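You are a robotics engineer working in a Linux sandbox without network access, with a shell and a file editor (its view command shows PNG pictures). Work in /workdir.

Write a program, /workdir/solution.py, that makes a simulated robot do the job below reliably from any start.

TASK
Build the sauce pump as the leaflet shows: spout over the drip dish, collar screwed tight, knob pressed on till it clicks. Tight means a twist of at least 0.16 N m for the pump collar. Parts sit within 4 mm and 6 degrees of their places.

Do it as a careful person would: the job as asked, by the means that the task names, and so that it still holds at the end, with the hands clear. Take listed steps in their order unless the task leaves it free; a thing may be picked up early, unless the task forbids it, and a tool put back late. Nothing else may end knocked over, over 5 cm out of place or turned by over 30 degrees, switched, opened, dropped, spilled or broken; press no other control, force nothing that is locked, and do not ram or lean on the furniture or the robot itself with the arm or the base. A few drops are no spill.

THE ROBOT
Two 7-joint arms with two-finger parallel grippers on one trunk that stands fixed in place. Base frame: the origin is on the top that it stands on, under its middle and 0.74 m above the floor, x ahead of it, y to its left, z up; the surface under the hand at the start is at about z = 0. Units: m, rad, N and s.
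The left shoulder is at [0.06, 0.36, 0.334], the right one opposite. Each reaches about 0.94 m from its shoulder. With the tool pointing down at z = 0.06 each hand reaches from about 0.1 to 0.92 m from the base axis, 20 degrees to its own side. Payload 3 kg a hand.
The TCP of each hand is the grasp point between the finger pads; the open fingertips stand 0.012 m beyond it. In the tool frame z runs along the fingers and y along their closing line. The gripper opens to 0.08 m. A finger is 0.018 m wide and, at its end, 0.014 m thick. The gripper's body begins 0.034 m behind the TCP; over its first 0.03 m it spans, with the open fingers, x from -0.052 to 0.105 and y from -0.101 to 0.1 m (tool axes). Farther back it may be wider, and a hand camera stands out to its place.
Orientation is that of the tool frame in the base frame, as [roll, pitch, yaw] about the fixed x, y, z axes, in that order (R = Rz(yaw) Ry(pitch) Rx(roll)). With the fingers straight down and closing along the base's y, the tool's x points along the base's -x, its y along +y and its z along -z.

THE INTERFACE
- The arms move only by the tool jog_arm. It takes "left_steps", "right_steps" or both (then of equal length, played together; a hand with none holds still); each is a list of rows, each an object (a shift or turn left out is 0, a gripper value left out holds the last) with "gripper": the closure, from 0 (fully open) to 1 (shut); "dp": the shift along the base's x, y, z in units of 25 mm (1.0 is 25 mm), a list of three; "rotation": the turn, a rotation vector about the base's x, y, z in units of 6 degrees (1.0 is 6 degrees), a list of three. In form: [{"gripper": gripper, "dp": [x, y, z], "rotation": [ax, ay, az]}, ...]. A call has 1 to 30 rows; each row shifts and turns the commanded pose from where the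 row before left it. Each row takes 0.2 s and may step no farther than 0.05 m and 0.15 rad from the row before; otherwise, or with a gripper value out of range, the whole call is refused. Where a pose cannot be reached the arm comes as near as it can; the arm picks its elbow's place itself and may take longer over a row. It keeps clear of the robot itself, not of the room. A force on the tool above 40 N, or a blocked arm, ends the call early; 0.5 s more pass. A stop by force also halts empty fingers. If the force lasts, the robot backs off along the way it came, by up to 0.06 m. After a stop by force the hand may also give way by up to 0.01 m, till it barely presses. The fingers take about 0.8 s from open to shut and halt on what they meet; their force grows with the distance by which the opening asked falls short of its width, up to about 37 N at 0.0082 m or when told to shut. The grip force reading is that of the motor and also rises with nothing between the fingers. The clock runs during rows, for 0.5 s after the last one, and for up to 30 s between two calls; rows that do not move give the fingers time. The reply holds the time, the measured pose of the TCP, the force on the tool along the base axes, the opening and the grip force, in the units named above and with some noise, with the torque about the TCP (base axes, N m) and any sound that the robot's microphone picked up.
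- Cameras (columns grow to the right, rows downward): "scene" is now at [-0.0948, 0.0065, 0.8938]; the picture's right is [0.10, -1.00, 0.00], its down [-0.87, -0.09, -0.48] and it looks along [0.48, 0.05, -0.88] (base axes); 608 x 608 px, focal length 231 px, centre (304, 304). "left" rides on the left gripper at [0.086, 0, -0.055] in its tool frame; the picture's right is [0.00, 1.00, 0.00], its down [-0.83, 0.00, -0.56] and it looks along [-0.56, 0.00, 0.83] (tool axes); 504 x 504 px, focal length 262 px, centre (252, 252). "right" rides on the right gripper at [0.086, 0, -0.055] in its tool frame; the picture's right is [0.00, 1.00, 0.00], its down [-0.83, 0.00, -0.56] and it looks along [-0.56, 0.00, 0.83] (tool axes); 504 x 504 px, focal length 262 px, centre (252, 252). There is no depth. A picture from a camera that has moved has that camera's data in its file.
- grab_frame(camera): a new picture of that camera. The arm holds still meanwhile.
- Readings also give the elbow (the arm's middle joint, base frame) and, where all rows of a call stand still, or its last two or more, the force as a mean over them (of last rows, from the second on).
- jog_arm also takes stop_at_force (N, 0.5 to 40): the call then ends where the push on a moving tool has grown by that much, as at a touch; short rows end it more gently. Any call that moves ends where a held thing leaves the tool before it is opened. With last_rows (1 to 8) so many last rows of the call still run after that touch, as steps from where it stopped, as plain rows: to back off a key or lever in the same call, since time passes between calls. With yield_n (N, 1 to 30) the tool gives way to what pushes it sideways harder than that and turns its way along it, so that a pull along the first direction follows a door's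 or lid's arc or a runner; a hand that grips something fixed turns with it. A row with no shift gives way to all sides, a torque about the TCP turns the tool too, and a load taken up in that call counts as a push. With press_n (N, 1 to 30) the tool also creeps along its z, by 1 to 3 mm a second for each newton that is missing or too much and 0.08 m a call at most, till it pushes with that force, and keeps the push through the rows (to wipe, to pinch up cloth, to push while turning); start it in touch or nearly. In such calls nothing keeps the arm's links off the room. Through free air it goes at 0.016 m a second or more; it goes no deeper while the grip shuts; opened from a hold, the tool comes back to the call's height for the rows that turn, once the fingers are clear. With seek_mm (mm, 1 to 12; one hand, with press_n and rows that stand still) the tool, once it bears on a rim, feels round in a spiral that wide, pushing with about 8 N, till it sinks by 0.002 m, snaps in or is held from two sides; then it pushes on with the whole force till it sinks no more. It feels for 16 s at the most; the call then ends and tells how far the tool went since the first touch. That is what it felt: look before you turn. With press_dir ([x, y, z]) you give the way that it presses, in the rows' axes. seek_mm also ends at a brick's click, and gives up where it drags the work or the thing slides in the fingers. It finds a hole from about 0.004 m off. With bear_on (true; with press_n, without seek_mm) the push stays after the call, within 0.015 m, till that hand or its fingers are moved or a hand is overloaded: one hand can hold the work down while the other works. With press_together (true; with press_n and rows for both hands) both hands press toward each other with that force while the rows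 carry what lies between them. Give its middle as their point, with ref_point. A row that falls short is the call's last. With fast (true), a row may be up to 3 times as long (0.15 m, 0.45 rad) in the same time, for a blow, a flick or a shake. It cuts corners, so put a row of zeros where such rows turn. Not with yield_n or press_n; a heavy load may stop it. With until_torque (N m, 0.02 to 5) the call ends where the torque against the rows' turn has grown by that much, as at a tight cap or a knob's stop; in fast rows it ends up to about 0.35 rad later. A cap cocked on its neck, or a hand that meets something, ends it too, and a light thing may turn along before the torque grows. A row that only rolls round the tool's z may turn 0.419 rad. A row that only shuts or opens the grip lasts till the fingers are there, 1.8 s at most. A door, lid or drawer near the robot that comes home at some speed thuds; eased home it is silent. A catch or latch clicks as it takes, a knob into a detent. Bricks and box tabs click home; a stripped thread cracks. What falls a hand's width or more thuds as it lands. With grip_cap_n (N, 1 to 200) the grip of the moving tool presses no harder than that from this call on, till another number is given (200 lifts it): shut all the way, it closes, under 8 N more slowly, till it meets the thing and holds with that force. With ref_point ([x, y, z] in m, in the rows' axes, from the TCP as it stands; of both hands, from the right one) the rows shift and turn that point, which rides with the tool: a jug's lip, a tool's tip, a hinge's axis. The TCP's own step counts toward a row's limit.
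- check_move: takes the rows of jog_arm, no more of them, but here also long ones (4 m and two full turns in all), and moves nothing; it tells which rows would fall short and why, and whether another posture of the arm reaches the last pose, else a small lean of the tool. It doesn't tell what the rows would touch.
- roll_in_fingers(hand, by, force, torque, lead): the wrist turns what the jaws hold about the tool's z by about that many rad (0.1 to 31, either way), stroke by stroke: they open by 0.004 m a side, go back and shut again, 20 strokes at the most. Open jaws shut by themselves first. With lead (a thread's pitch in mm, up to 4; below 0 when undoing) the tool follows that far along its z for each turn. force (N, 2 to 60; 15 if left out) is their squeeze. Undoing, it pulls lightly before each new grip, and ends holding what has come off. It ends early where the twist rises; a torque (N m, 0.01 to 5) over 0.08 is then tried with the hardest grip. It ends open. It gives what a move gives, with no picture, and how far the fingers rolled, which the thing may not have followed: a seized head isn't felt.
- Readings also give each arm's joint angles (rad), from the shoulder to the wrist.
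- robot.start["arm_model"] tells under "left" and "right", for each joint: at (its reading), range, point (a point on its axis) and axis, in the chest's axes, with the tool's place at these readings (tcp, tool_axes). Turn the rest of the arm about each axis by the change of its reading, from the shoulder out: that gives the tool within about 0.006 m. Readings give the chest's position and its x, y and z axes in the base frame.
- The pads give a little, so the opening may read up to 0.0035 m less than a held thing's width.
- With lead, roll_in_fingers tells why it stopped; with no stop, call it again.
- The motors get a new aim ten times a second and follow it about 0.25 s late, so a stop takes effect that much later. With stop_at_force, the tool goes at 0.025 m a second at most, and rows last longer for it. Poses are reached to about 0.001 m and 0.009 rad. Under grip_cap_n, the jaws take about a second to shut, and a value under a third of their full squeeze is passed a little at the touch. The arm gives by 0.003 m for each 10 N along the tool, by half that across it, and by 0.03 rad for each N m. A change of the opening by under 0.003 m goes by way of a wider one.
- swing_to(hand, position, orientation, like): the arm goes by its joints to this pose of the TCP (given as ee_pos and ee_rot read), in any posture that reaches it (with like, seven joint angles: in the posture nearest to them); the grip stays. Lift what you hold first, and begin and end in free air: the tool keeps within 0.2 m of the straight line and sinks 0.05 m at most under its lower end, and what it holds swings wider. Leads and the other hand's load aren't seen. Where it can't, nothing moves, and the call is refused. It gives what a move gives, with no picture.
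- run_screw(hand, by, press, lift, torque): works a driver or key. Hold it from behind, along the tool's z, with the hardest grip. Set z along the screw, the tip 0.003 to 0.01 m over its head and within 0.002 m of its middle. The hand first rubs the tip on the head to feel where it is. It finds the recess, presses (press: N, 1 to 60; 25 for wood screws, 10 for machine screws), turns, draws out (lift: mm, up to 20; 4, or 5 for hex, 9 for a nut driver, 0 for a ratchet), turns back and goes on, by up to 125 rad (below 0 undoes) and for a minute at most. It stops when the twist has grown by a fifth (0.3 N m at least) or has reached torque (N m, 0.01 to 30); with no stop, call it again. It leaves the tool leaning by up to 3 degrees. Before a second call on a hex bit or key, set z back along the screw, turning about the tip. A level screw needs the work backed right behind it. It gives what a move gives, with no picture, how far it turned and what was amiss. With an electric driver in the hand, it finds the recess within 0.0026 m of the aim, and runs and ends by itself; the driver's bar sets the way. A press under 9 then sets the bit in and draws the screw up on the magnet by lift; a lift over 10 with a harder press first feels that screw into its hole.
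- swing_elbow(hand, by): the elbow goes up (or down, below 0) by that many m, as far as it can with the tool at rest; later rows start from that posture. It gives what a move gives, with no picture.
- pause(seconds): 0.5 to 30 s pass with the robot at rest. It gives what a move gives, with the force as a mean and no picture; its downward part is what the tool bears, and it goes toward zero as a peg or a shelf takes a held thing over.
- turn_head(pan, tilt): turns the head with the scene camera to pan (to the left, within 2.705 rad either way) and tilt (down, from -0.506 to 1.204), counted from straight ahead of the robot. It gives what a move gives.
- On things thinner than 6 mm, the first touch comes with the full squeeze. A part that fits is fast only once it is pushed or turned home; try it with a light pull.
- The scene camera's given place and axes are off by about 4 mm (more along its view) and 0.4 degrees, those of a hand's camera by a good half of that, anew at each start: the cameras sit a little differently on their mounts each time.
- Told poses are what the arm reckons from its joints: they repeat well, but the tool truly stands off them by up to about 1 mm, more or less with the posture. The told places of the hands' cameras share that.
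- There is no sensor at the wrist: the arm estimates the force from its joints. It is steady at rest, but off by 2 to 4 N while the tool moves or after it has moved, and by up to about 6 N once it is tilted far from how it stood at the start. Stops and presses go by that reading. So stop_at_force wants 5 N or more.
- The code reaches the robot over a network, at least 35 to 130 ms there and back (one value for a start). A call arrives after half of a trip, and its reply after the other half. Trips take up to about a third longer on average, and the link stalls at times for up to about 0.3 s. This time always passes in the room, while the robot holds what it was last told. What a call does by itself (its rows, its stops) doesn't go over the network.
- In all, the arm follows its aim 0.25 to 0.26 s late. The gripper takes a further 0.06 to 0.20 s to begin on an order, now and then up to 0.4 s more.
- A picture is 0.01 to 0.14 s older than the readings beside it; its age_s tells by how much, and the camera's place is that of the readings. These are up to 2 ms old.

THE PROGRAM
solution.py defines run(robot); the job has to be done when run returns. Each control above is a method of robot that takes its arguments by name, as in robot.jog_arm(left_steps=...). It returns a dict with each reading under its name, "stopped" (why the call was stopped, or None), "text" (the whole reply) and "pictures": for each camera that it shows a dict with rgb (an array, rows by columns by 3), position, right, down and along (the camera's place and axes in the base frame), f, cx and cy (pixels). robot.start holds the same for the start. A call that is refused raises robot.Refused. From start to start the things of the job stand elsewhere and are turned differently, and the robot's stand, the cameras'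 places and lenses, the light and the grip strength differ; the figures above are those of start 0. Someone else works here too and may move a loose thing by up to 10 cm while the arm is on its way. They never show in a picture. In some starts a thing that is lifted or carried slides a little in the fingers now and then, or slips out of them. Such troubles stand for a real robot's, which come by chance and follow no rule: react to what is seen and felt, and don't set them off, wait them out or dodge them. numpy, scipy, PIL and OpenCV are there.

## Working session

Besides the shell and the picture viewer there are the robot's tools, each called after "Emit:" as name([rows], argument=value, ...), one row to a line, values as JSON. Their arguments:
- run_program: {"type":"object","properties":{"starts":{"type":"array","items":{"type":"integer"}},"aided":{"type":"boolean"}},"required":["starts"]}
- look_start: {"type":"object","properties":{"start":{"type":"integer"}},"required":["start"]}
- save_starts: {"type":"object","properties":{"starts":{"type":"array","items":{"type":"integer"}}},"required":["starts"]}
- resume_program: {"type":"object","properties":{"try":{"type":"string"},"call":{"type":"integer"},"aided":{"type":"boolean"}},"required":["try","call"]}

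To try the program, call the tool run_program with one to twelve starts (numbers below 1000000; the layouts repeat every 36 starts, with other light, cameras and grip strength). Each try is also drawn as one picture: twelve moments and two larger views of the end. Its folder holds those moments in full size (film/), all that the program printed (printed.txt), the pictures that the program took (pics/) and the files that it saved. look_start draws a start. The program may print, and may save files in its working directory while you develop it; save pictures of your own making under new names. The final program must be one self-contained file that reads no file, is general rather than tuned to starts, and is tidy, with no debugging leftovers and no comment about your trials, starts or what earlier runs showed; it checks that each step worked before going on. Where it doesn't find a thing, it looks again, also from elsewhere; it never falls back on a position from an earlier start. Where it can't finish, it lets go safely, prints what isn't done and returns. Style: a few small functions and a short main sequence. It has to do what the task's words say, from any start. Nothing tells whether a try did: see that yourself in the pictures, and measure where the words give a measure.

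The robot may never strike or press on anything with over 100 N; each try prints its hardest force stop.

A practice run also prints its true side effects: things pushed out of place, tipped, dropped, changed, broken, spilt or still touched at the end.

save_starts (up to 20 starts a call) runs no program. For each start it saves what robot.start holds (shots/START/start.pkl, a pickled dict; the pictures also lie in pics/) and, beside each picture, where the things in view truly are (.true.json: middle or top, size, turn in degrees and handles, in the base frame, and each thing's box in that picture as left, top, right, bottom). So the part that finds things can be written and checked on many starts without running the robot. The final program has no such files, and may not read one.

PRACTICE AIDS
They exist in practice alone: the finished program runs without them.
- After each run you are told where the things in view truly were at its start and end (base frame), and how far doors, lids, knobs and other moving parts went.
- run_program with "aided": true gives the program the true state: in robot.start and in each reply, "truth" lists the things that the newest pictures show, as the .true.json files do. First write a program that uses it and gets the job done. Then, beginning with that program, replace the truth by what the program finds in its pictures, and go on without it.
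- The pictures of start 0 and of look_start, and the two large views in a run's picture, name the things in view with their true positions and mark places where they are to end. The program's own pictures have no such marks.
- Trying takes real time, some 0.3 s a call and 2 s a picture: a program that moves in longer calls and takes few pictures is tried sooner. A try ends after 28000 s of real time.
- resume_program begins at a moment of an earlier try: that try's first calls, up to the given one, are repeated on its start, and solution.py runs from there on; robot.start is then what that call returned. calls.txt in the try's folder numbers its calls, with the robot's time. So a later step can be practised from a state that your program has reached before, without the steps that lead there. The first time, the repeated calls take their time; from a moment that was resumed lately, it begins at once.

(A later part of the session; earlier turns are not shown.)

```bash
cd /workdir && cat src/bench.py src/plan.py
```

```text
# ---------------------------------------------------------------- moving

PARK = np.array([0, -.6, 0, 1.9, 0, 1.6, 0])
SEEDS = REST + np.array([[0, 0, 0, 0, 0, 0, -1.8], [0, 0, 0, 0, 0, 0, .8], [-1.2, -.5, 1.2, .4, 0, 0, -1],
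                         [1.2, -.5, -1.2, .4, 0, 0, -1], [-.6, .6, .3, .3, 1.6, 0, 0], [.6, .6, -.3, .3, -1.6, 0, 0]])


def row(step):
    """A shift and a turn, in m and rad, as a row of the robot's steps."""
    return {"dp": (step[:3] / .025).tolist(), "rotation": (np.degrees(step[3:]) / 6).tolist()}


class Bench:
    """The robot, and what it knows of the things on the table."""

    def __init__(self, robot):
        self.robot, self.things, self.built, self.clicked, self.mishaps = robot, {}, [], False, 0
        self.empty, self.taken_from = [], None  # places where a part wasn't after all; where the held part lay
        self.arms = [Arm(hand, robot.start) for hand in ("left", "right")]

    def call(self, control, **arguments):
        try:
            reply = getattr(self.robot, control)(**arguments)
        except self.robot.Refused as refusal:
            raise Trouble(f"a move was refused: {refusal}")
        for arm in self.arms:
            arm.note(reply)
        self.clicked |= bool(re.search("heard.*(snap|click)", reply["text"]))
        return reply

    def look(self, arm):
        view = View(self.robot.grab_frame(camera=arm.hand)["pictures"][arm.hand], arm)
        arm.bias, other = gap(arm.told, view.tool), self.other(arm)
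        view.screens += [(other.shape(), other.T)] if other.load else []
        return view

    def other(self, arm):
        return self.arms[arm is self.arms[0]]

    def obstacles(self, *but):
        return placed(self.things, *but)

    def room(self, arm, q):
        """Free room round the arm as it is now, in each of these postures."""
        hand, other = arm.shape(), self.other(arm)
        obstacles = self.obstacles(arm.load and arm.load.name) + other.held()
        return np.minimum(tool_room(hand, arm.load, arm.form(q)[0], obstacles),
                          arm_room(arm, q, hand, arm.load, other, other.q, obstacles))

    def postures(self, arm, paths, load=None):
        """For each path of tool poses: the easiest free postures along it, and their cost."""
        seeds = np.tile(SEEDS, (len(paths), 1))
        paths = np.repeat(paths, len(SEEDS), 0)
        way = paths[:, 0, :2, 3] - .2 * paths[:, 0, :2, 2] - arm.points[0, :2]
        seeds[:, 0] += np.arctan2(way[:, 1], way[:, 0]) * arm.axes[0, 2]
        q, ok = arm.solve(paths[:, 0], seeds, easing=22)
        track, cost = np.repeat(q[:, None], paths.shape[1], 1), np.full(len(q), np.inf)
        for i in range(1, paths.shape[1]):
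            track[ok, i], reached = arm.solve(paths[ok, i], track[ok, i - 1])
            ok[ok] = reached & (np.abs(track[ok, i] - track[ok, i - 1]).max(1) < .7)
        other = self.other(arm)
        other_q = other.q if other.load and not load else PARK
        room = arm_room(arm, track[ok], gripper(60), load, other, other_q, self.obstacles(load and load.name)).min(1)
        cost[ok] = np.where(room > .003, arm.strain(track[ok]).sum(2).max(1) + .01 / (room + .002), np.inf)
        best = cost.reshape(-1, len(SEEDS)).argmin(1) + np.arange(0, len(q), len(SEEDS))
        return track[best], cost[best]

    def open_way(self, arm, a, b, margin):
        """Does the way between two postures keep the margin, or gain room where it starts or ends with less?"""
        length = norm((b - a) * SWEEP)
        s = np.linspace(0, 1, 3 + int(length / .012))
        q = a + s[:, None] * (b - a)
        for part in (np.r_[0:len(s) - 1:5, -1], slice(None)):
            room = self.room(arm, q[part])
            need = np.minimum(room[0] + .05 * length * s[part], room[-1] + .05 * length * (1 - s[part]))
            if (room < np.minimum(margin, need) - .002).any():
                return False
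        return True

    def waypoints(self, arm, ends, spread, margin):
        """Free postures round the two ends of a move, and between them and the parked one."""
        q = np.repeat(ends, 70, 0)
        steps = RANDOM.normal([.4, 0, .8, 0, 0, 0], [.5, .5, .4, 1, 1, 2], (140, 6)) * RANDOM.uniform(.02, .25, (140, 1))
        near, _ = arm.solve(nudged(arm.form(q)[0], steps), q + RANDOM.normal(0, spread / 3, q.shape), rounds=10)
        far = RANDOM.dirichlet([.6] * 3, 70) @ np.vstack([ends, PARK]) + RANDOM.normal(0, spread, (70, 7))
        nodes = np.clip(np.vstack([near, far, PARK]), arm.low + .1, arm.high - .1)
        return nodes[self.room(arm, nodes) > .004 + margin / 3]

    def route(self, arm, goal):
        """Postures that lead round everything from the present one to the goal."""
        ends = np.array([arm.q, goal])
        if self.open_way(arm, *ends, .022):
            return ends
        for spread, margin in ((.2, .022), (.4, .022), (.2, .014), (.7, .014), (.3, .009), (1, .009)):
            nodes = np.vstack([ends, self.waypoints(arm, ends, spread, margin)])
            heights = arm.form(nodes)[0][:, 2, 3] * bool(arm.load)
            cost = .08 + norm((nodes[:, None] - nodes) * SWEEP, axis=2) ** 2 + np.abs(heights[:, None] - heights)
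            free = lru_cache(None)(lambda a, b: self.open_way(arm, nodes[a], nodes[b], margin))
            for _ in range(250):
                far, before = dijkstra(cost, indices=1, return_predecessors=True)
                way = [0]
                while way[-1] > 1 or len(way) == 1:
                    way.append(before[way[-1]])
                if way[-1] < 0:
                    break
                shut = next((pair for pair in zip(way, way[1:]) if not free(*pair)), None)
                if not shut:
                    short = [0]
                    while short[-1] != 1:
                        short.append(next(k for k in way[::-1] if free(short[-1], k)))
                    return nodes[short]
                cost[shut] = cost[shut[::-1]] = 0
        raise Trouble(f"no free way for the {arm.hand} arm")

    def swing(self, arm, a, b):
        """Go from posture a to posture b, in halves where the robot finds the tool's way too crooked."""
        T = arm.form(b)[0]
        try:
            reply = self.call("swing_to", hand=arm.hand, position=T[:3, 3].tolist(), like=b.tolist(),
                              orientation=Rotation.from_matrix(T[:3, :3]).as_euler("xyz").tolist())
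        except Trouble:
            if np.abs(b - a).max() < .3:
                raise
            self.swing(arm, a, (a + b) / 2)
            return self.swing(arm, (a + b) / 2, b)
        if reply["stopped"]:
            raise Trouble(f"the {arm.hand} arm was stopped: {reply['stopped']}")

    def travel(self, arm, goal):
        if np.abs(goal - arm.q).max() > .025:
            way = self.route(arm, goal)
            for a, b in zip(way, way[1:]):
                self.swing(arm, a, b)

    def barred(self, arm, T):
        """Does the robot itself say that its body keeps the tool from pose T?"""
        answer = self.robot.check_move(**{arm.hand + "_steps": [row(gap(arm.T, T))]})["text"]
        return "no clear posture" in answer and "other arm" not in answer

    def jog(self, arm, rows, **options):
        return self.call("jog_arm", **{arm.hand + "_steps": rows}, **options)

    def glide(self, arm, T, pace=.02, **options):
        """Move the tool straight to pose T; tells whether something stopped it."""
        step = gap(arm.T, T)
        n = min(30, 1 + int(max(norm(step[:3]) / pace, norm(step[3:]) / .1)))
        return self.jog(arm, [row(step / n)] * n, **options)["stopped"]

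    def grip(self, arm, opening):
        if abs(min(opening, .08) - arm.opening) > .0015 or not opening:
            self.jog(arm, [{"gripper": float(np.clip(1 - opening / .08, 0, 1))}])


# ---------------------------------------------------------------- planning

Way = namedtuple("Way", "point width turns slants cost")
Grip = namedtuple("Grip", "name pose width final")  # a part's pose in the tool frame, and whether it can be built in so
Grasp = namedtuple("Grasp", "tool grip opening cost")
ROUND, TOP, SIDE = np.arange(0, 360, 15), np.arange(-60, 61, 15), np.arange(75, 286, 15)
WAYS = {  # grip point and width in mm; turns of the hand about the part's axis, its slants from that axis; cost
    "jar": [Way((0, 0, 104), 58, (0, 180), TOP[3:], 0), Way((-20, 0, 104), 58, (0,), TOP, .6), Way((20, 0, 104), 58, (180,), TOP, .6)]
    + [Way((x, 0, 103), 58, (0, 180), TOP, 1.2) for x in (-45, 45)] + [Way((x, 0, 105), 3, (90, 270), TOP, 2) for x in (-58, 58)]
    + [Way((x, 0, 12), 55, (0, 180), SIDE, 0) for x in (-45, 0, 45)],
    "body": [Way((0, 0, 130), 35, ROUND, TOP[3:6], 0)] + [Way((0, 0, 85 - z), 33, ROUND, SIDE, z / 25) for z in (0, 10, 25, 45)],
    "ball": [Way((0, 0, 8), 16, ROUND, TOP, 0)],
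    "spring": [Way((0, 0, 65), 26, ROUND, TOP, 0)] + [Way((0, 0, z), 26, ROUND, SIDE, z / 50) for z in (12, 25)],
    "plunger": [Way((0, 0, z), 12, ROUND, TOP, (82 - z) / 30) for z in (82, 72)]
    + [Way((0, 0, z), width, ROUND, SIDE, 0) for z, width in ((7, 28), (28, 12), (42, 12))],
    "collar": [Way((0, 0, 16.5), 46, ROUND, TOP, 0), Way((0, 0, 10), 46, ROUND, TOP, .2), Way((0, 0, 4), 46, ROUND, SIDE, 0)],
    "knob": [Way((0, 0, 20), 38, ROUND, TOP, 0), Way((0, 0, 3), 22, ROUND, SIDE, 0)],
}
PASSING = 2.5  # the cost of passing a part from hand to hand
MARGINS = (.003, .002, .0005, -.002)  # the room asked for round a grasping hand: first on a plain grid of grasps, then wriggling


def backed(tools, distances, way=None):
    """Each tool pose drawn back by the distances, along its own axis or along a way in base axes."""
    steps = np.array(distances)[:, None]
    return tools[:, None] @ shift(-Z * steps) if way is None else shift(way * steps) @ tools[:, None]


def hands_on(way, attitudes):
    """Tool poses in a part's own frame, from the hand's turn, slant and lean in degrees and its offsets in mm."""
    turns, slants, leans, aside, back = np.moveaxis(attitudes, -1, 0)
    offsets = np.stack([aside, 0 * back, -back], -1) / 1000
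    return shift(np.divide(way.point, 1000)) @ spin(Z, turns) @ spin(Y, slants) @ spin(X, leans) @ DOWN @ shift(offsets)


def plain_attitudes(turns, slants):
    return np.reshape(np.meshgrid(turns, slants, 0., 0., 2.5), (5, -1)).T


def steep(tools):
    return (tools[..., 2, 2] < -.5) & (np.abs(tools[..., 2, 1]) < .45)


def wriggled(way, P, attitudes, around, lean):
    """The roomiest of the attitudes, each shaken about for more room, and then for an upright hand and a deep hold."""
    def merit(tried):
        tools = P @ hands_on(way, tried)
        room = tool_room(gripper(way.width + 10), None, backed(tools, [0, .025, .06]), around).min(1)
        return 1000 * np.minimum(room, .004) - 3 * tools[:, 2, 2] - .2 * norm(tried[:, 3:], axis=1) + 99 * steep(tools)

    best = attitudes + [0, 0, 0, 0, 4]
    best = best[np.argsort(-merit(best))[:40]]
    low, high = [-720, way.slants[0], -lean, -4, 1], [720, way.slants[-1], lean, 4, 9]
    for size in np.geomspace(1, .1, 24):
        steps = RANDOM.normal(0, size, (6, *best.shape)) * [10 * (way.turns is ROUND), 10, lean / 3, 2, 2]
        tried = np.concatenate([best[None], np.clip(best + steps, low, high)])
        score = merit(tried.reshape(-1, 5)).reshape(len(tried), -1)
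        best = tried[score.argmax(0), range(len(best))][np.argsort(-score.max(0))[:3 + len(best) * 5 // 6]]
    return best


def free_grasps(way, P, tools, own, around, margin):
    """For each tool pose: the least rise and widest opening that let the hand come in and shut freely, and their cost."""
    left, point = np.arange(len(tools)), spot(P, np.divide(way.point, 1000))
    for extra, rise in ((e, r) for e in (18, 10) for r in (0, .002, .004, .006, .008, .01)):
        tried, opening = shift(Z * rise) @ tools[left], min(80, way.width + extra)
        room = tool_room(gripper(way.width), None, tried, around)
        free = (room > margin / 2) & (np.abs(spot(inv(tried), point)) < [.007, .003, .0095]).all(1)
        rooms = tool_room(gripper(opening), None, backed(tried[free], [0, .005, .012, .022, .035, .05, .07]), [*around, own])
        room[free] = np.where(rooms[:, 0] > margin / 2, rooms[:, 1:].min(1), -1)
        free &= room > margin
        for k in np.flatnonzero(free):
            yield left[k], tried[k], opening, 40 * rise + 4 / extra + .003 / max(room[k], .001)
        left = left[~free]


def leaves_room(grip):
    """Can the other hand take a part by its top while it is held so?"""
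    way = WAYS[grip.name][0]
    takers = hands_on(way, plain_attitudes(ROUND[::2], 0))
    return gripper(way.width).room(takers, gripper(grip.width), inv(grip.pose)).max() > .008


def grasps(bench, name, margin):
    """The ways to take hold of a part where it is; one that is held already is taken by its top alone."""
    own, holder = (SHAPES[name], bench.things[name]), [(arm.shape(), arm.T) for arm in bench.arms if arm.load]
    around = bench.obstacles(name) + holder
    ends = [np.eye(4), spin(X, 180) @ shift(-.075 * Z)] if name == "spring" and not holder else [np.eye(4)]
    for P, way in ((own[1] @ end, way) for end in ends for way in WAYS[name] if not (holder and way.slants is SIDE)):
        final, level = way.slants is not SIDE, np.degrees(np.arctan2(P[2, 1], P[2, 0])) * (way.turns is ROUND)
        attitudes = plain_attitudes(np.add(way.turns, level), way.slants)
        attitudes = attitudes[steep(P @ hands_on(way, attitudes))]
        if margin < MARGINS[0] and len(attitudes):
            attitudes = wriggled(way, P, attitudes, [*around, own, (TRUNK, np.eye(4))], 25 if name == "ball" else 4)
        tools, slants = P @ hands_on(way, attitudes), attitudes[:, 1]
        costs = way.cost + 1 + tools[:, 2, 2] + 2 * np.abs(tools[:, 2, 1]) + final * ((slants / 60) ** 2 + (slants > 20) * .5)
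        for k, tool, opening, price in free_grasps(way, P, tools, own, around, margin):
            grip = Grip(name, inv(tool) @ P, way.width, final)
            if final or leaves_room(grip):
                yield Grasp(tool, grip, opening, costs[k] + price + RANDOM.random() * bench.mishaps)


def set_down(bench, arm, grip, goals, rise):
    """The cheapest way to lower a held part onto one of the goal poses: its cost, that goal, and a posture over it,
    if possible a little aside so that the hand's camera sees past the part."""
    tools, around = goals @ inv(grip.pose), bench.obstacles(grip.name)
    for aside, price in ((.045, 0), (0, .5)):
        paths = np.concatenate([backed(tools, [rise, rise, rise / 2, 0], Z), backed(tools, [.035, .07])], 1)
        paths[:, 0, :2, 3] -= aside * tools[:, :2, 0]
        keep = np.flatnonzero(tool_room(gripper(min(80, grip.width + 10)), None, paths, around).min(1) > .0004)
        keep = keep[tool_room(gripper(grip.width), grip, paths[keep, :2], around).min(1) > .005]
        track, cost = bench.postures(arm, paths[keep], grip) if len(keep) else (None, np.array([np.inf]))
        if cost.min() < np.inf:
            return cost.min() + price, goals[keep[cost.argmin()]], track[cost.argmin(), 0]
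    return np.inf, None, None


def choose(bench, name, margin):
    """The cheapest free arm, grasp and posture with which a part can be built in or passed on, or None."""
    found, options = list(grasps(bench, name, margin)), []
    tools = np.array([g.tool for g in found]).reshape(-1, 4, 4)
    paths = np.concatenate([backed(tools, [0, .035, .07]), backed(tools, [.03, .06], Z)], 1)
    for arm in (arm for arm in bench.arms if found and not arm.load):
        track, cost = bench.postures(arm, paths)
        options += [(c + g.cost + PASSING * (not g.grip.final), arm, g, q[2]) for c, g, q in zip(cost, found, track) if c < np.inf]
    least, best = np.inf, None
    for cost, arm, grasp, posture in sorted(options, key=lambda option: option[0]):
        if cost + .7 > least:
            break
        cost += set_down(bench, arm, grasp.grip, *targets(bench, name))[0] if grasp.grip.final else .7
        if cost < least and not bench.barred(arm, grasp.tool):
            least, best = cost, (arm, grasp, posture)
    return best


def shoves(bench, name):
    """Strokes of a shut hand, each from its end back, that shove a part aside; and how hemmed in each leaves the part."""
    shape, T, hand, trunk = SHAPES[name], bench.things[name], gripper(0), (TRUNK, np.eye(4))
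    skin, others = carry(T, shape.skin), [*bench.obstacles(name), trunk]
    headings, turns, slants, behind, depths = RANDOM.uniform([0, 0, -50, .015, .006], [360, 360, 50, .035, .014], (40000, 5)).T
    ways, tips = spot(spin(Z, headings), X), RANDOM.choice(skin[skin[:, 2] > skin[:, 2].max() - .002], len(turns))
    tips -= behind[:, None] * ways + (depths - .00015 * np.abs(slants))[:, None] * Z
    tools = shift(tips) @ spin(Z, turns) @ spin(Y, slants) @ DOWN @ shift(-.012 * Z)
    free = tool_room(hand, None, tools, [*others, (shape, T)]) > .002
    steps = shift(ways[free, None] * [[.09], [.06], [.03]])
    paths = np.concatenate([steps @ tools[free, None], backed(tools[free], [0, .02, .045, .07])], 1)
    free = (tool_room(hand, None, paths, others).min(1) > .002) & (hand.room(paths[:, 4], shape, T) > .002)
    free &= tool_room(shape, None, shift(.009 * Z) @ steps[:, 1:] @ T, others).min(1) > -.004
    ends = spot(steps[free, 1] @ T, shape.middle) + .04 * Z
    room = np.min([other.distance(carry(inv(P), ends), .2) for other, P in [*bench.obstacles(name, *BENEATH), trunk]], 0)
    best = np.argsort(-room)[:150]
    return paths[free][best], -200 * room[best]


def offering(bench, arm):
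    """A posture that holds the part out in free air, its top up or toward the other hand."""
    side, top = np.sign(arm.points[0, 1]), SHAPES[arm.load.name].corners[:, 2].max()
    leans, turns = np.reshape(np.meshgrid([0, 25, 50], ROUND), (2, -1))
    tools = shift([.4, 0, .42]) @ spin(X, side * leans) @ spin(Z, turns) @ shift(-top * Z) @ inv(arm.load.pose)
    track, cost = bench.postures(arm, backed(tools, [0, .07]), arm.load)
    cost += leans / 50 + side * tools[:, 1, 2] + RANDOM.random(len(cost)) * bench.mishaps
    if cost.min() == np.inf:
        raise Trouble(f"the {arm.load.name} can't be held out")
    return track[cost.argmin(), 0]
```

```bash
cd /workdir && cat src/job.py
```

```text
# ---------------------------------------------------------------- looking round

VANTAGES = [((.42, .25, .36), 120, 15), ((.33, -.08, .34), 80, 10), ((.25, .18, .36), 0, 30), ((.33, .44, .34), -80, 15),
            ((.22, .66, .34), -30, 15)]


def park(bench):
    for arm in sorted(bench.arms, key=lambda arm: -norm(arm.q - PARK)):
        bench.travel(arm, PARK)


def survey(bench, wander):
    """Pictures of the whole table from both hands, from the usual vantages or from others."""
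    views = []
    if bench.things:
        park(bench)
    bench.things["unseen"] = np.eye(4)
    try:
        park(bench)
        for arm, side in zip(bench.arms, (1, -1)):
            bench.grip(arm, .08)
            for eye, azimuth, lean in VANTAGES[:4 + wander]:
                eye = np.multiply(eye, [1, side, 1]) + wander * RANDOM.uniform(-1, 1, (8, 3)) * [.1, .1, .02]
                attitude = spin(Z, side * azimuth + wander * RANDOM.uniform(-70, 70, 8)) @ spin(Y, lean) @ DOWN
                track, cost = bench.postures(arm, (shift(eye) @ attitude @ shift(-LENS[:3, 3]))[:, None])
                if cost.min() < np.inf:
                    bench.travel(arm, track[cost.argmin(), 0])
                    views.append(bench.look(arm))
            bench.travel(arm, PARK)
    finally:
        del bench.things["unseen"]
    return views


def take_stock(bench, needed):
    """Find what stands on the table, looking again from elsewhere until the stand and the needed part are found."""
    views, things = [], bench.things
    for wander in (0, 1, 1):
        views += survey(bench, wander or bench.mishaps > 1)
        stays = lambda n: n in things and n not in PARTS and support(SHAPES[n], things[n], views, placed(things, n)) > .35
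        names = [name for name in LOOKS if name not in bench.built and not stays(name)]
        former = {name: [things.pop(name)] for name in names if name in things}
        for name in names:
            misled = lambda T: sum(n == name and norm(T[:3, 3] - at) < .015 for n, at in bench.empty)
            found = sorted(search(name, views, things), key=misled) or former.get(name)
            if found:
                things[name] = found[0]
            if found and name == "stand":
                calibrate(bench.arms, views, things)
                for part in bench.built:
                    things[part] = seat(SEATS[part].host, things[SEATS[part].host], 1000 * things[part][2, 3])
        if needed in things and "stand" in things:
            return
    raise Trouble(f"the {needed if 'stand' in things else 'stand'} can't be found")


def reach(bench, paths, price=0):
    """Bring the handier arm to the end of the easiest of these paths of tool poses, the other one parked; gives the arm."""
    price = price + np.where(tool_room(gripper(80), None, paths[:, -1], bench.obstacles()) > .008, 0, np.inf)
    plans = [(arm, *bench.postures(arm, paths)) for arm in bench.arms]
    plans = [(arm, track[:, -1], cost + price + .5 * norm((track[:, -1] - arm.q) * SWEEP, axis=1)) for arm, track, cost in plans]
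    arm, postures, cost = min(plans, key=lambda plan: plan[2].min())
    if cost.min() == np.inf:
        raise Trouble("no hand gets near enough")
    bench.travel(bench.other(arm), PARK)
    bench.travel(arm, postures[cost.argmin()])
    return arm


def peer(bench, point, tilt, past=()):
    """A close view of a point, that many degrees off the upright, and if possible from another side than the past views."""
    eyes = shift(point) @ spin(Z, ROUND) @ spin(Y, -tilt) @ shift((.13 + tilt / 1000) * Z)
    price = sum(2 * np.maximum(unit(eyes[:, :2, 3] - point[:2]) @ unit(view.T[:2, 3] - point[:2]), 0) for view in past)
    return bench.look(reach(bench, (eyes @ spin(Y, 25) @ DOWN @ shift(-LENS[:3, 3]))[:, None], price))


def sight(bench, name, arm):
    """Fit a loose part afresh from close by; one that isn't there any more is forgotten."""
    old, views = bench.things.pop(name), [bench.look(arm)]
    far = .003 if bench.other(arm).load else .01
    T = refit(name, old, views, bench.things, (.003, .003, .001, .03, .03, .08), (far, far, .001, .03, .03, 25 * far))
    least = .04 if name == "spring" else 1.1 * LOOKS[name][2]
    clear = support(SHAPES[name], T, views, placed(bench.things)) > .6 and name != "ball"
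    if not (clear or bench.other(arm).load or rating(name, T, views, bench.things) > least):
        bench.empty.append((name, old[:3, 3]))
        raise Trouble(f"the {name} isn't where it was")
    bench.things[name] = rested(name, T, bench.things) if name == "ball" else T


def sight_built(bench, name, views):
    """The pose of the stand, or of a part built onto it, as these close views show it."""
    shape, others, T = SHAPES[name], placed(bench.things, name), bench.things[name]
    if name == "plunger":
        T = seat("body", sight_built(bench, "body", views), SEATS[name].rest)
    T = fit(shape, T, views, others, SNUG, 5, hub=0 * X)
    good, size = matched(shape, T, views, others)
    if good < .25 * size - 20:
        raise Trouble(f"the {name} isn't seen in its place")
    return T


def sight_load(bench, arm):
    """See how the part sits in the fingers; gives the view."""
    view, (name, pose, width, _) = bench.look(arm), arm.load
    T = refit(name, arm.T @ pose, [view], bench.things, (.001, .0007, .001, .01, .02, .03),
              (.005, .0007, .008, .015, .15, .04), arm.T, inv(pose)[:3, 3])
    if arm.opening < .004 and (width > 4 or support(SHAPES[name], T, [view], []) < .25):
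        arm.load = None
        raise Trouble(f"the {name} has slipped out of the fingers")
    arm.load = arm.load._replace(pose=inv(arm.T) @ T)
    view.screens += arm.held()
    return view


# ---------------------------------------------------------------- handling

def move(bench, arm, T, force=15):
    """Glide through what should be free air."""
    stopped = bench.glide(arm, T, stop_at_force=force)
    if stopped or norm(gap(arm.T, T)[:3]) > .006:
        raise Trouble(f"the {arm.hand} hand {'was ' + stopped if stopped else 'fell short'}")


def let_go(bench, arm):
    """Open the fingers a little and draw back."""
    bench.grip(arm, arm.opening + .011)
    arm.load = None
    bench.glide(arm, arm.T @ shift(-.07 * Z), stop_at_force=20)


def dislodge(bench, name):
    """Shove a part that lies too hemmed in to be grasped toward free table."""
    paths, price = shoves(bench, name)
    if len(paths):
        arm = reach(bench, paths, price)
        end, start = paths[norm(gap(arm.T, paths[:, -1]), axis=1).argmin(), [0, 3]]
        bench.grip(arm, 0)
        bench.glide(arm, start, stop_at_force=8)
        bench.glide(arm, end, stop_at_force=12)
        move(bench, arm, arm.T @ shift(-.07 * Z))
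        del bench.things[name]


def approach(bench, name):
    """Bring an open hand in front of a part; gives the arm and the grasp."""
    for _ in range(4):
        for margin in MARGINS:
            if plan := choose(bench, name, margin):
                break
        else:
            if bench.mishaps and not any(arm.load for arm in bench.arms):
                dislodge(bench, name)
            raise Trouble(f"no hand can take hold of the {name}")
        (arm, grasp, posture), before = plan, bench.things[name]
        if not bench.other(arm).load:
            bench.travel(bench.other(arm), PARK)
        bench.grip(arm, grasp.opening / 1000)
        bench.travel(arm, posture)
        sight(bench, name, arm)
        hand, tool = gripper(grasp.opening), bench.things[name] @ inv(before) @ grasp.tool
        tool = shift(Z * max(0, .0012 - hand.lowest(tool))) @ tool
        room = tool_room(hand, None, backed(tool[None], [0, .012, .025, .04, .055]), bench.obstacles()).min()
        if room > min(margin, .001) - .0015 and norm(gap(grasp.tool, tool) / [.01, .01, .01, .15, .15, .15]) < 1:
            return arm, grasp._replace(tool=tool)
    raise Trouble(f"the {name} doesn't keep its place")


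def over_stand(bench, T):
    return "stand" in bench.things and norm((T - bench.things["stand"])[:2, 3]) < .025


def pick(bench, name):
    """Take up a part from the table, or out of the other hand; gives the arm."""
    arm, grasp = approach(bench, name)
    move(bench, arm, grasp.tool @ shift(-.055 * Z))
    bench.glide(arm, grasp.tool, stop_at_force=10)
    if norm(gap(arm.T, grasp.tool)[:3]) > .006:
        raise Trouble(f"the hand is blocked on its way to the {name}")
    bench.grip(arm, 0)
    if not -5 < 1000 * arm.opening - grasp.grip.width < 3:
        raise Trouble(f"the fingers missed the {name}")
    giver, T, bench.clicked = bench.other(arm), bench.things.pop(name), False
    arm.load = grasp.grip._replace(pose=shift(Z * (inv(arm.T) @ grasp.tool)[2, 3]) @ grasp.grip.pose)
    if giver.load:
        let_go(bench, giver)
        bench.travel(giver, PARK)
    else:
        bench.taken_from = T
        sight_load(bench, arm)
        rise = SEATS[name].stages[0][1] / 1000 - T[2, 3] if over_stand(bench, T) else .06
        move(bench, arm, shift(Z * rise) @ arm.T, 25)
    return arm


def pass_on(bench, arm):
    """Let the other hand take the held part by its top; gives that arm."""
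    sight_load(bench, arm)
    bench.travel(arm, offering(bench, arm))
    sight_load(bench, arm)
    bench.things[arm.load.name] = arm.T @ arm.load.pose
    return pick(bench, arm.load.name)


def hover(bench, arm, goals, rise):
    """Carry the held part over the handiest of the goal poses; gives that goal."""
    sight_load(bench, arm)
    cost, goal, posture = set_down(bench, arm, arm.load, goals, rise)
    if cost == np.inf:
        raise Trouble(f"the {arm.load.name} can't be set down as it is held")
    bench.travel(arm, posture)
    return goal


def put_back(bench, arm):
    """Set the held part down where it was found, as it lay or upright."""
    name, T = arm.load.name, bench.taken_from
    place = spot(T, SHAPES[name].middle) * [1, 1, 0]
    upright = shift(place + Z * floor_height(bench.things, place[None])[0]) @ spin(Z, ROUND)
    goal = hover(bench, arm, np.concatenate([T[None], upright]), .06)
    sight_load(bench, arm)
    move(bench, arm, shift(.05 * Z) @ goal @ inv(arm.load.pose))
    bench.glide(arm, shift(-.001 * Z) @ goal @ inv(arm.load.pose), pace=.003, stop_at_force=6)
    let_go(bench, arm)
    bench.things[name] = goal


# ---------------------------------------------------------------- building

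Seat = namedtuple("Seat", "host stages rest turns")
SEATS = {  # what a part sits on; over what, and at which heights in mm, it is lined up on its way down and then let go;
    # the height at which it rests; and how it may be turned there
    "stand": Seat(None, [], 0, ONE),
    "jar": Seat("stand", [("stand", 125), ("stand", 105), ("stand", 15)], 15, (0, 180)),
    "body": Seat("jar", [("jar", 150), ("jar", 42), ("jar", 27)], 27, ONE),
    "ball": Seat("body", [("body", 195), ("body", 180), ("body", 171)], 30, ROUND),
    "spring": Seat("body", [("body", 197), ("body", 173), ("body", 158), ("body", 125)], 35, ROUND),
    "plunger": Seat("body", [("body", 190), ("body", 173), ("body", 158), ("body", 110)], 110, ROUND),
    "collar": Seat("body", [("plunger", 236), ("plunger", 204), ("body", 173), ("body", 162)], 162, ROUND),
    "knob": Seat("plunger", [("plunger", 236), ("plunger", 219), ("plunger", 203)], 202, ROUND),
}
TIGHT = 154  # the collar's height in mm when it is screwed home
IN_BORE = {"ball": (13, (0, 4), .6), "spring": (76, (11.8, 9.8, 13.8), .3)}  # the ring of light that shows each down the bore


def seat(host, T, height, turns=0):
    """Upright poses at that height in line with the top of the host, which has pose T."""
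    top = SHAPES[host].corners[:, 2].max()
    at = spot(T, top * Z) + Z * ((height - SEATS[host].rest) / 1000 - top)
    return shift(at) @ spin(Z, heading(T) + np.array(turns))


def targets(bench, name):
    """The poses in which a part may be let go, and how far above them it is first lined up."""
    (_, first), *_, (host, last) = SEATS[name].stages
    return seat(host, bench.things[host], last, SEATS[name].turns), (first - last) / 1000


def nearest(arm, tools):
    return tools[norm(gap(arm.T, tools)[:, 3:], axis=1).argmin()]


def descend(bench, arm):
    """Ease the held part into its seat, pecking in a widening spiral round a rim in the way; tells whether it got there."""
    (_, stages, _, turns), jams, views = SEATS[arm.load.name], Counter(), []
    for (host, above), (_, below) in zip(stages, stages[1:]):
        for lift in (0, *[.003] * 15):
            views = views[:1] + [sight_load(bench, arm)]
            T = nearest(arm, seat(host, sight_built(bench, host, views), below, turns) @ inv(arm.load.pose))
            T = shift(spot(turn(2.4 * jams[host] * Z), .0008 * jams[host] ** .5 * X)) @ T
            if norm(gap(arm.T, T)[3:]) > .25:
                return False
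            held = (arm.T @ arm.load.pose - T @ arm.load.pose)[2, 3]
            move(bench, arm, shift(Z * (held + lift)) @ T)
            bench.glide(arm, shift(-.001 * Z) @ T, pace=.0015, stop_at_force=6)
            if arm.T[2, 3] - T[2, 3] < np.clip((above - below) / 5000, .0022, .008):
                break
            jams[host] += 1
        else:
            return False
    return True


def clicked(bench, arm):
    """Press the knob on; tells whether its click was heard."""
    bench.jog(arm, [{}] * 5, press_n=10, press_dir=[0, 0, -1])
    return bench.clicked


def insert(bench, arm):
    """Put the held part into its seat, drawing it back and lining it up anew where it doesn't go in."""
    name = arm.load.name
    for _ in range(2):
        hover(bench, arm, *targets(bench, name))
        if descend(bench, arm) and (name != "knob" or clicked(bench, arm)):
            return
        move(bench, arm, shift(Z * (SEATS[name].stages[0][1] / 1000 - (arm.T @ arm.load.pose)[2, 3])) @ arm.T, 25)
    raise Trouble(f"the {name} doesn't go in")


def confirm(bench, name, height, views=()):
    """See that a part sits in its place; one that is seen a little beside it is noted there."""
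    things, host = bench.things, SEATS[name].host
    things[name] = place = seat(host, things[host], height)
    if name in IN_BORE:
        *rings, least = IN_BORE[name]
        seen = ridge(peer(bench, spot(things[host], .14 * Z), 0), things[host], *rings) > least
    else:
        views = [*views, peer(bench, spot(place, SHAPES[name].corners[:, 2].max() * Z), 55, views)]
        place = seat(host, sight_built(bench, host, views), height)
        things[name] = refit(name, place, views, things, SNUG, (.004, .004, .003, .04, .04, .04), hub=0 * X)
        seen = rating(name, things[name], views, things) > 1.05 * LOOKS[name][2]
    if not seen:
        del things[name]
        raise Trouble(f"the {name} isn't seen in its place")
    if np.abs(gap(place, things[name]) / [.007, .007, .0035, .1, .1, .1]).max() > 1:
        raise Trouble(f"the {name} doesn't sit in its place")


def landed(bench, name):
    """Is a part that got lost, or was let go over its place, in that place after all? The knob must have clicked."""
    if "stand" in bench.things and (name not in bench.things or over_stand(bench, bench.things[name])):
        with suppress(Trouble):
            confirm(bench, name, SEATS[name].rest)
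            return name != "knob" or bench.clicked
    return False


def install(bench, name):
    """Take up a part, pass it to the other hand if it lay awkwardly, and build it in."""
    if name == "knob" and bench.clicked:
        raise Trouble("the knob has clicked but doesn't look right")
    arm = pick(bench, name)
    if not arm.load.final:
        arm = pass_on(bench, arm)
    insert(bench, arm)
    let_go(bench, arm)
    confirm(bench, name, SEATS[name].rest, [bench.look(arm)])


def straddle(bench):
    """Bring an open, upright hand down round the collar as far as the plunger's rod allows; gives the arm."""
    above = lambda body: seat("body", body, 181, ROUND) @ DOWN
    arm = reach(bench, backed(above(bench.things["body"]), [0, .035, .07]))
    bench.grip(arm, .058)
    for height in (.045, .005):
        T = nearest(arm, above(sight_built(bench, "body", [bench.look(arm)])))
        move(bench, arm, shift(Z * max(height, arm.T[2, 3] - T[2, 3] - .01)) @ T)
        move(bench, arm, shift(Z * height) @ T)
    bench.glide(arm, shift(-.005 * Z) @ T, pace=.001, stop_at_force=5)
    move(bench, arm, shift(.0005 * Z) @ arm.T)
    return arm


def tighten(bench, name):
    """Screw the collar down till a fresh grip meets nearly twice the twist that is asked; undo one that binds early."""
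    arm, turned = straddle(bench), 0
    for _ in range(4):
        reply = bench.call("roll_in_fingers", hand=arm.hand, by=22, force=30, torque=.3)
        turned += reply["fingers rolled"]
        if "twist" in str(reply["stopped"]) and reply["fingers rolled"] < .2:
            break
    else:
        raise Trouble("the collar doesn't get tight")
    let_go(bench, arm)
    try:
        confirm(bench, name, TIGHT, [bench.look(arm)])
    except Trouble:
        bench.things[name] = seat("body", bench.things["body"], SEATS[name].rest)
        bench.call("roll_in_fingers", hand=straddle(bench).hand, by=-np.clip(turned, 1, 20).item(), force=30, torque=1)
        raise


# ---------------------------------------------------------------- the job

def recover(bench):
    """After a mishap: draw the empty hands out of the clutter and put down what is held."""
    for arm in sorted(bench.arms, key=lambda arm: bool(arm.load)):
        try:
            if arm.load:
                bench.things.pop(arm.load.name, None)
                bench.travel(bench.other(arm), PARK)
                put_back(bench, arm)
        except Trouble:
            if arm.load:
                bench.glide(arm, shift(-Z * (tool_room(arm.shape(), arm.load, arm.T[None], [])[0] + .001)) @ arm.T, stop_at_force=6)
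        if arm.load or norm(arm.q - PARK) > .1 and (arm.T[2, 3] < .15 or bench.room(arm, arm.q[None]) < .015):
            let_go(bench, arm)


def persist(bench, step, name):
    """Try a step until it has worked, taking stock anew where that is needed; tells whether it did work."""
    for bench.mishaps in range(9):
        try:
            if bench.mishaps and step is install and landed(bench, name):
                return True
            if name not in bench.things or "stand" not in bench.things or bench.mishaps > 1:
                take_stock(bench, name)
            step(bench, name)
            return True
        except (Trouble, LookupError, ValueError) as trouble:
            print(f"Mishap: {trouble}.")
            with suppress(Trouble):
                recover(bench)
    return False


def raise_hands(bench):
    rows = {f"{arm.hand}_steps": [{"dp": [0, 0, (.4 - arm.T[2, 3]) / .025 / 6]}] * 6 for arm in bench.arms}
    bench.call("jog_arm", **rows)


def run(robot):
    bench = Bench(robot)
    steps = [(install, name) for name in PARTS[:-1]] + [(tighten, "collar"), (install, "knob")]
    raise_hands(bench)
    while steps and persist(bench, *steps[0]):
        bench.built.append(steps.pop(0)[1])
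    with suppress(Trouble):
        park(bench)
    for step, name in steps:
        print(f"Not done: {step.__name__} the {name}.")
```

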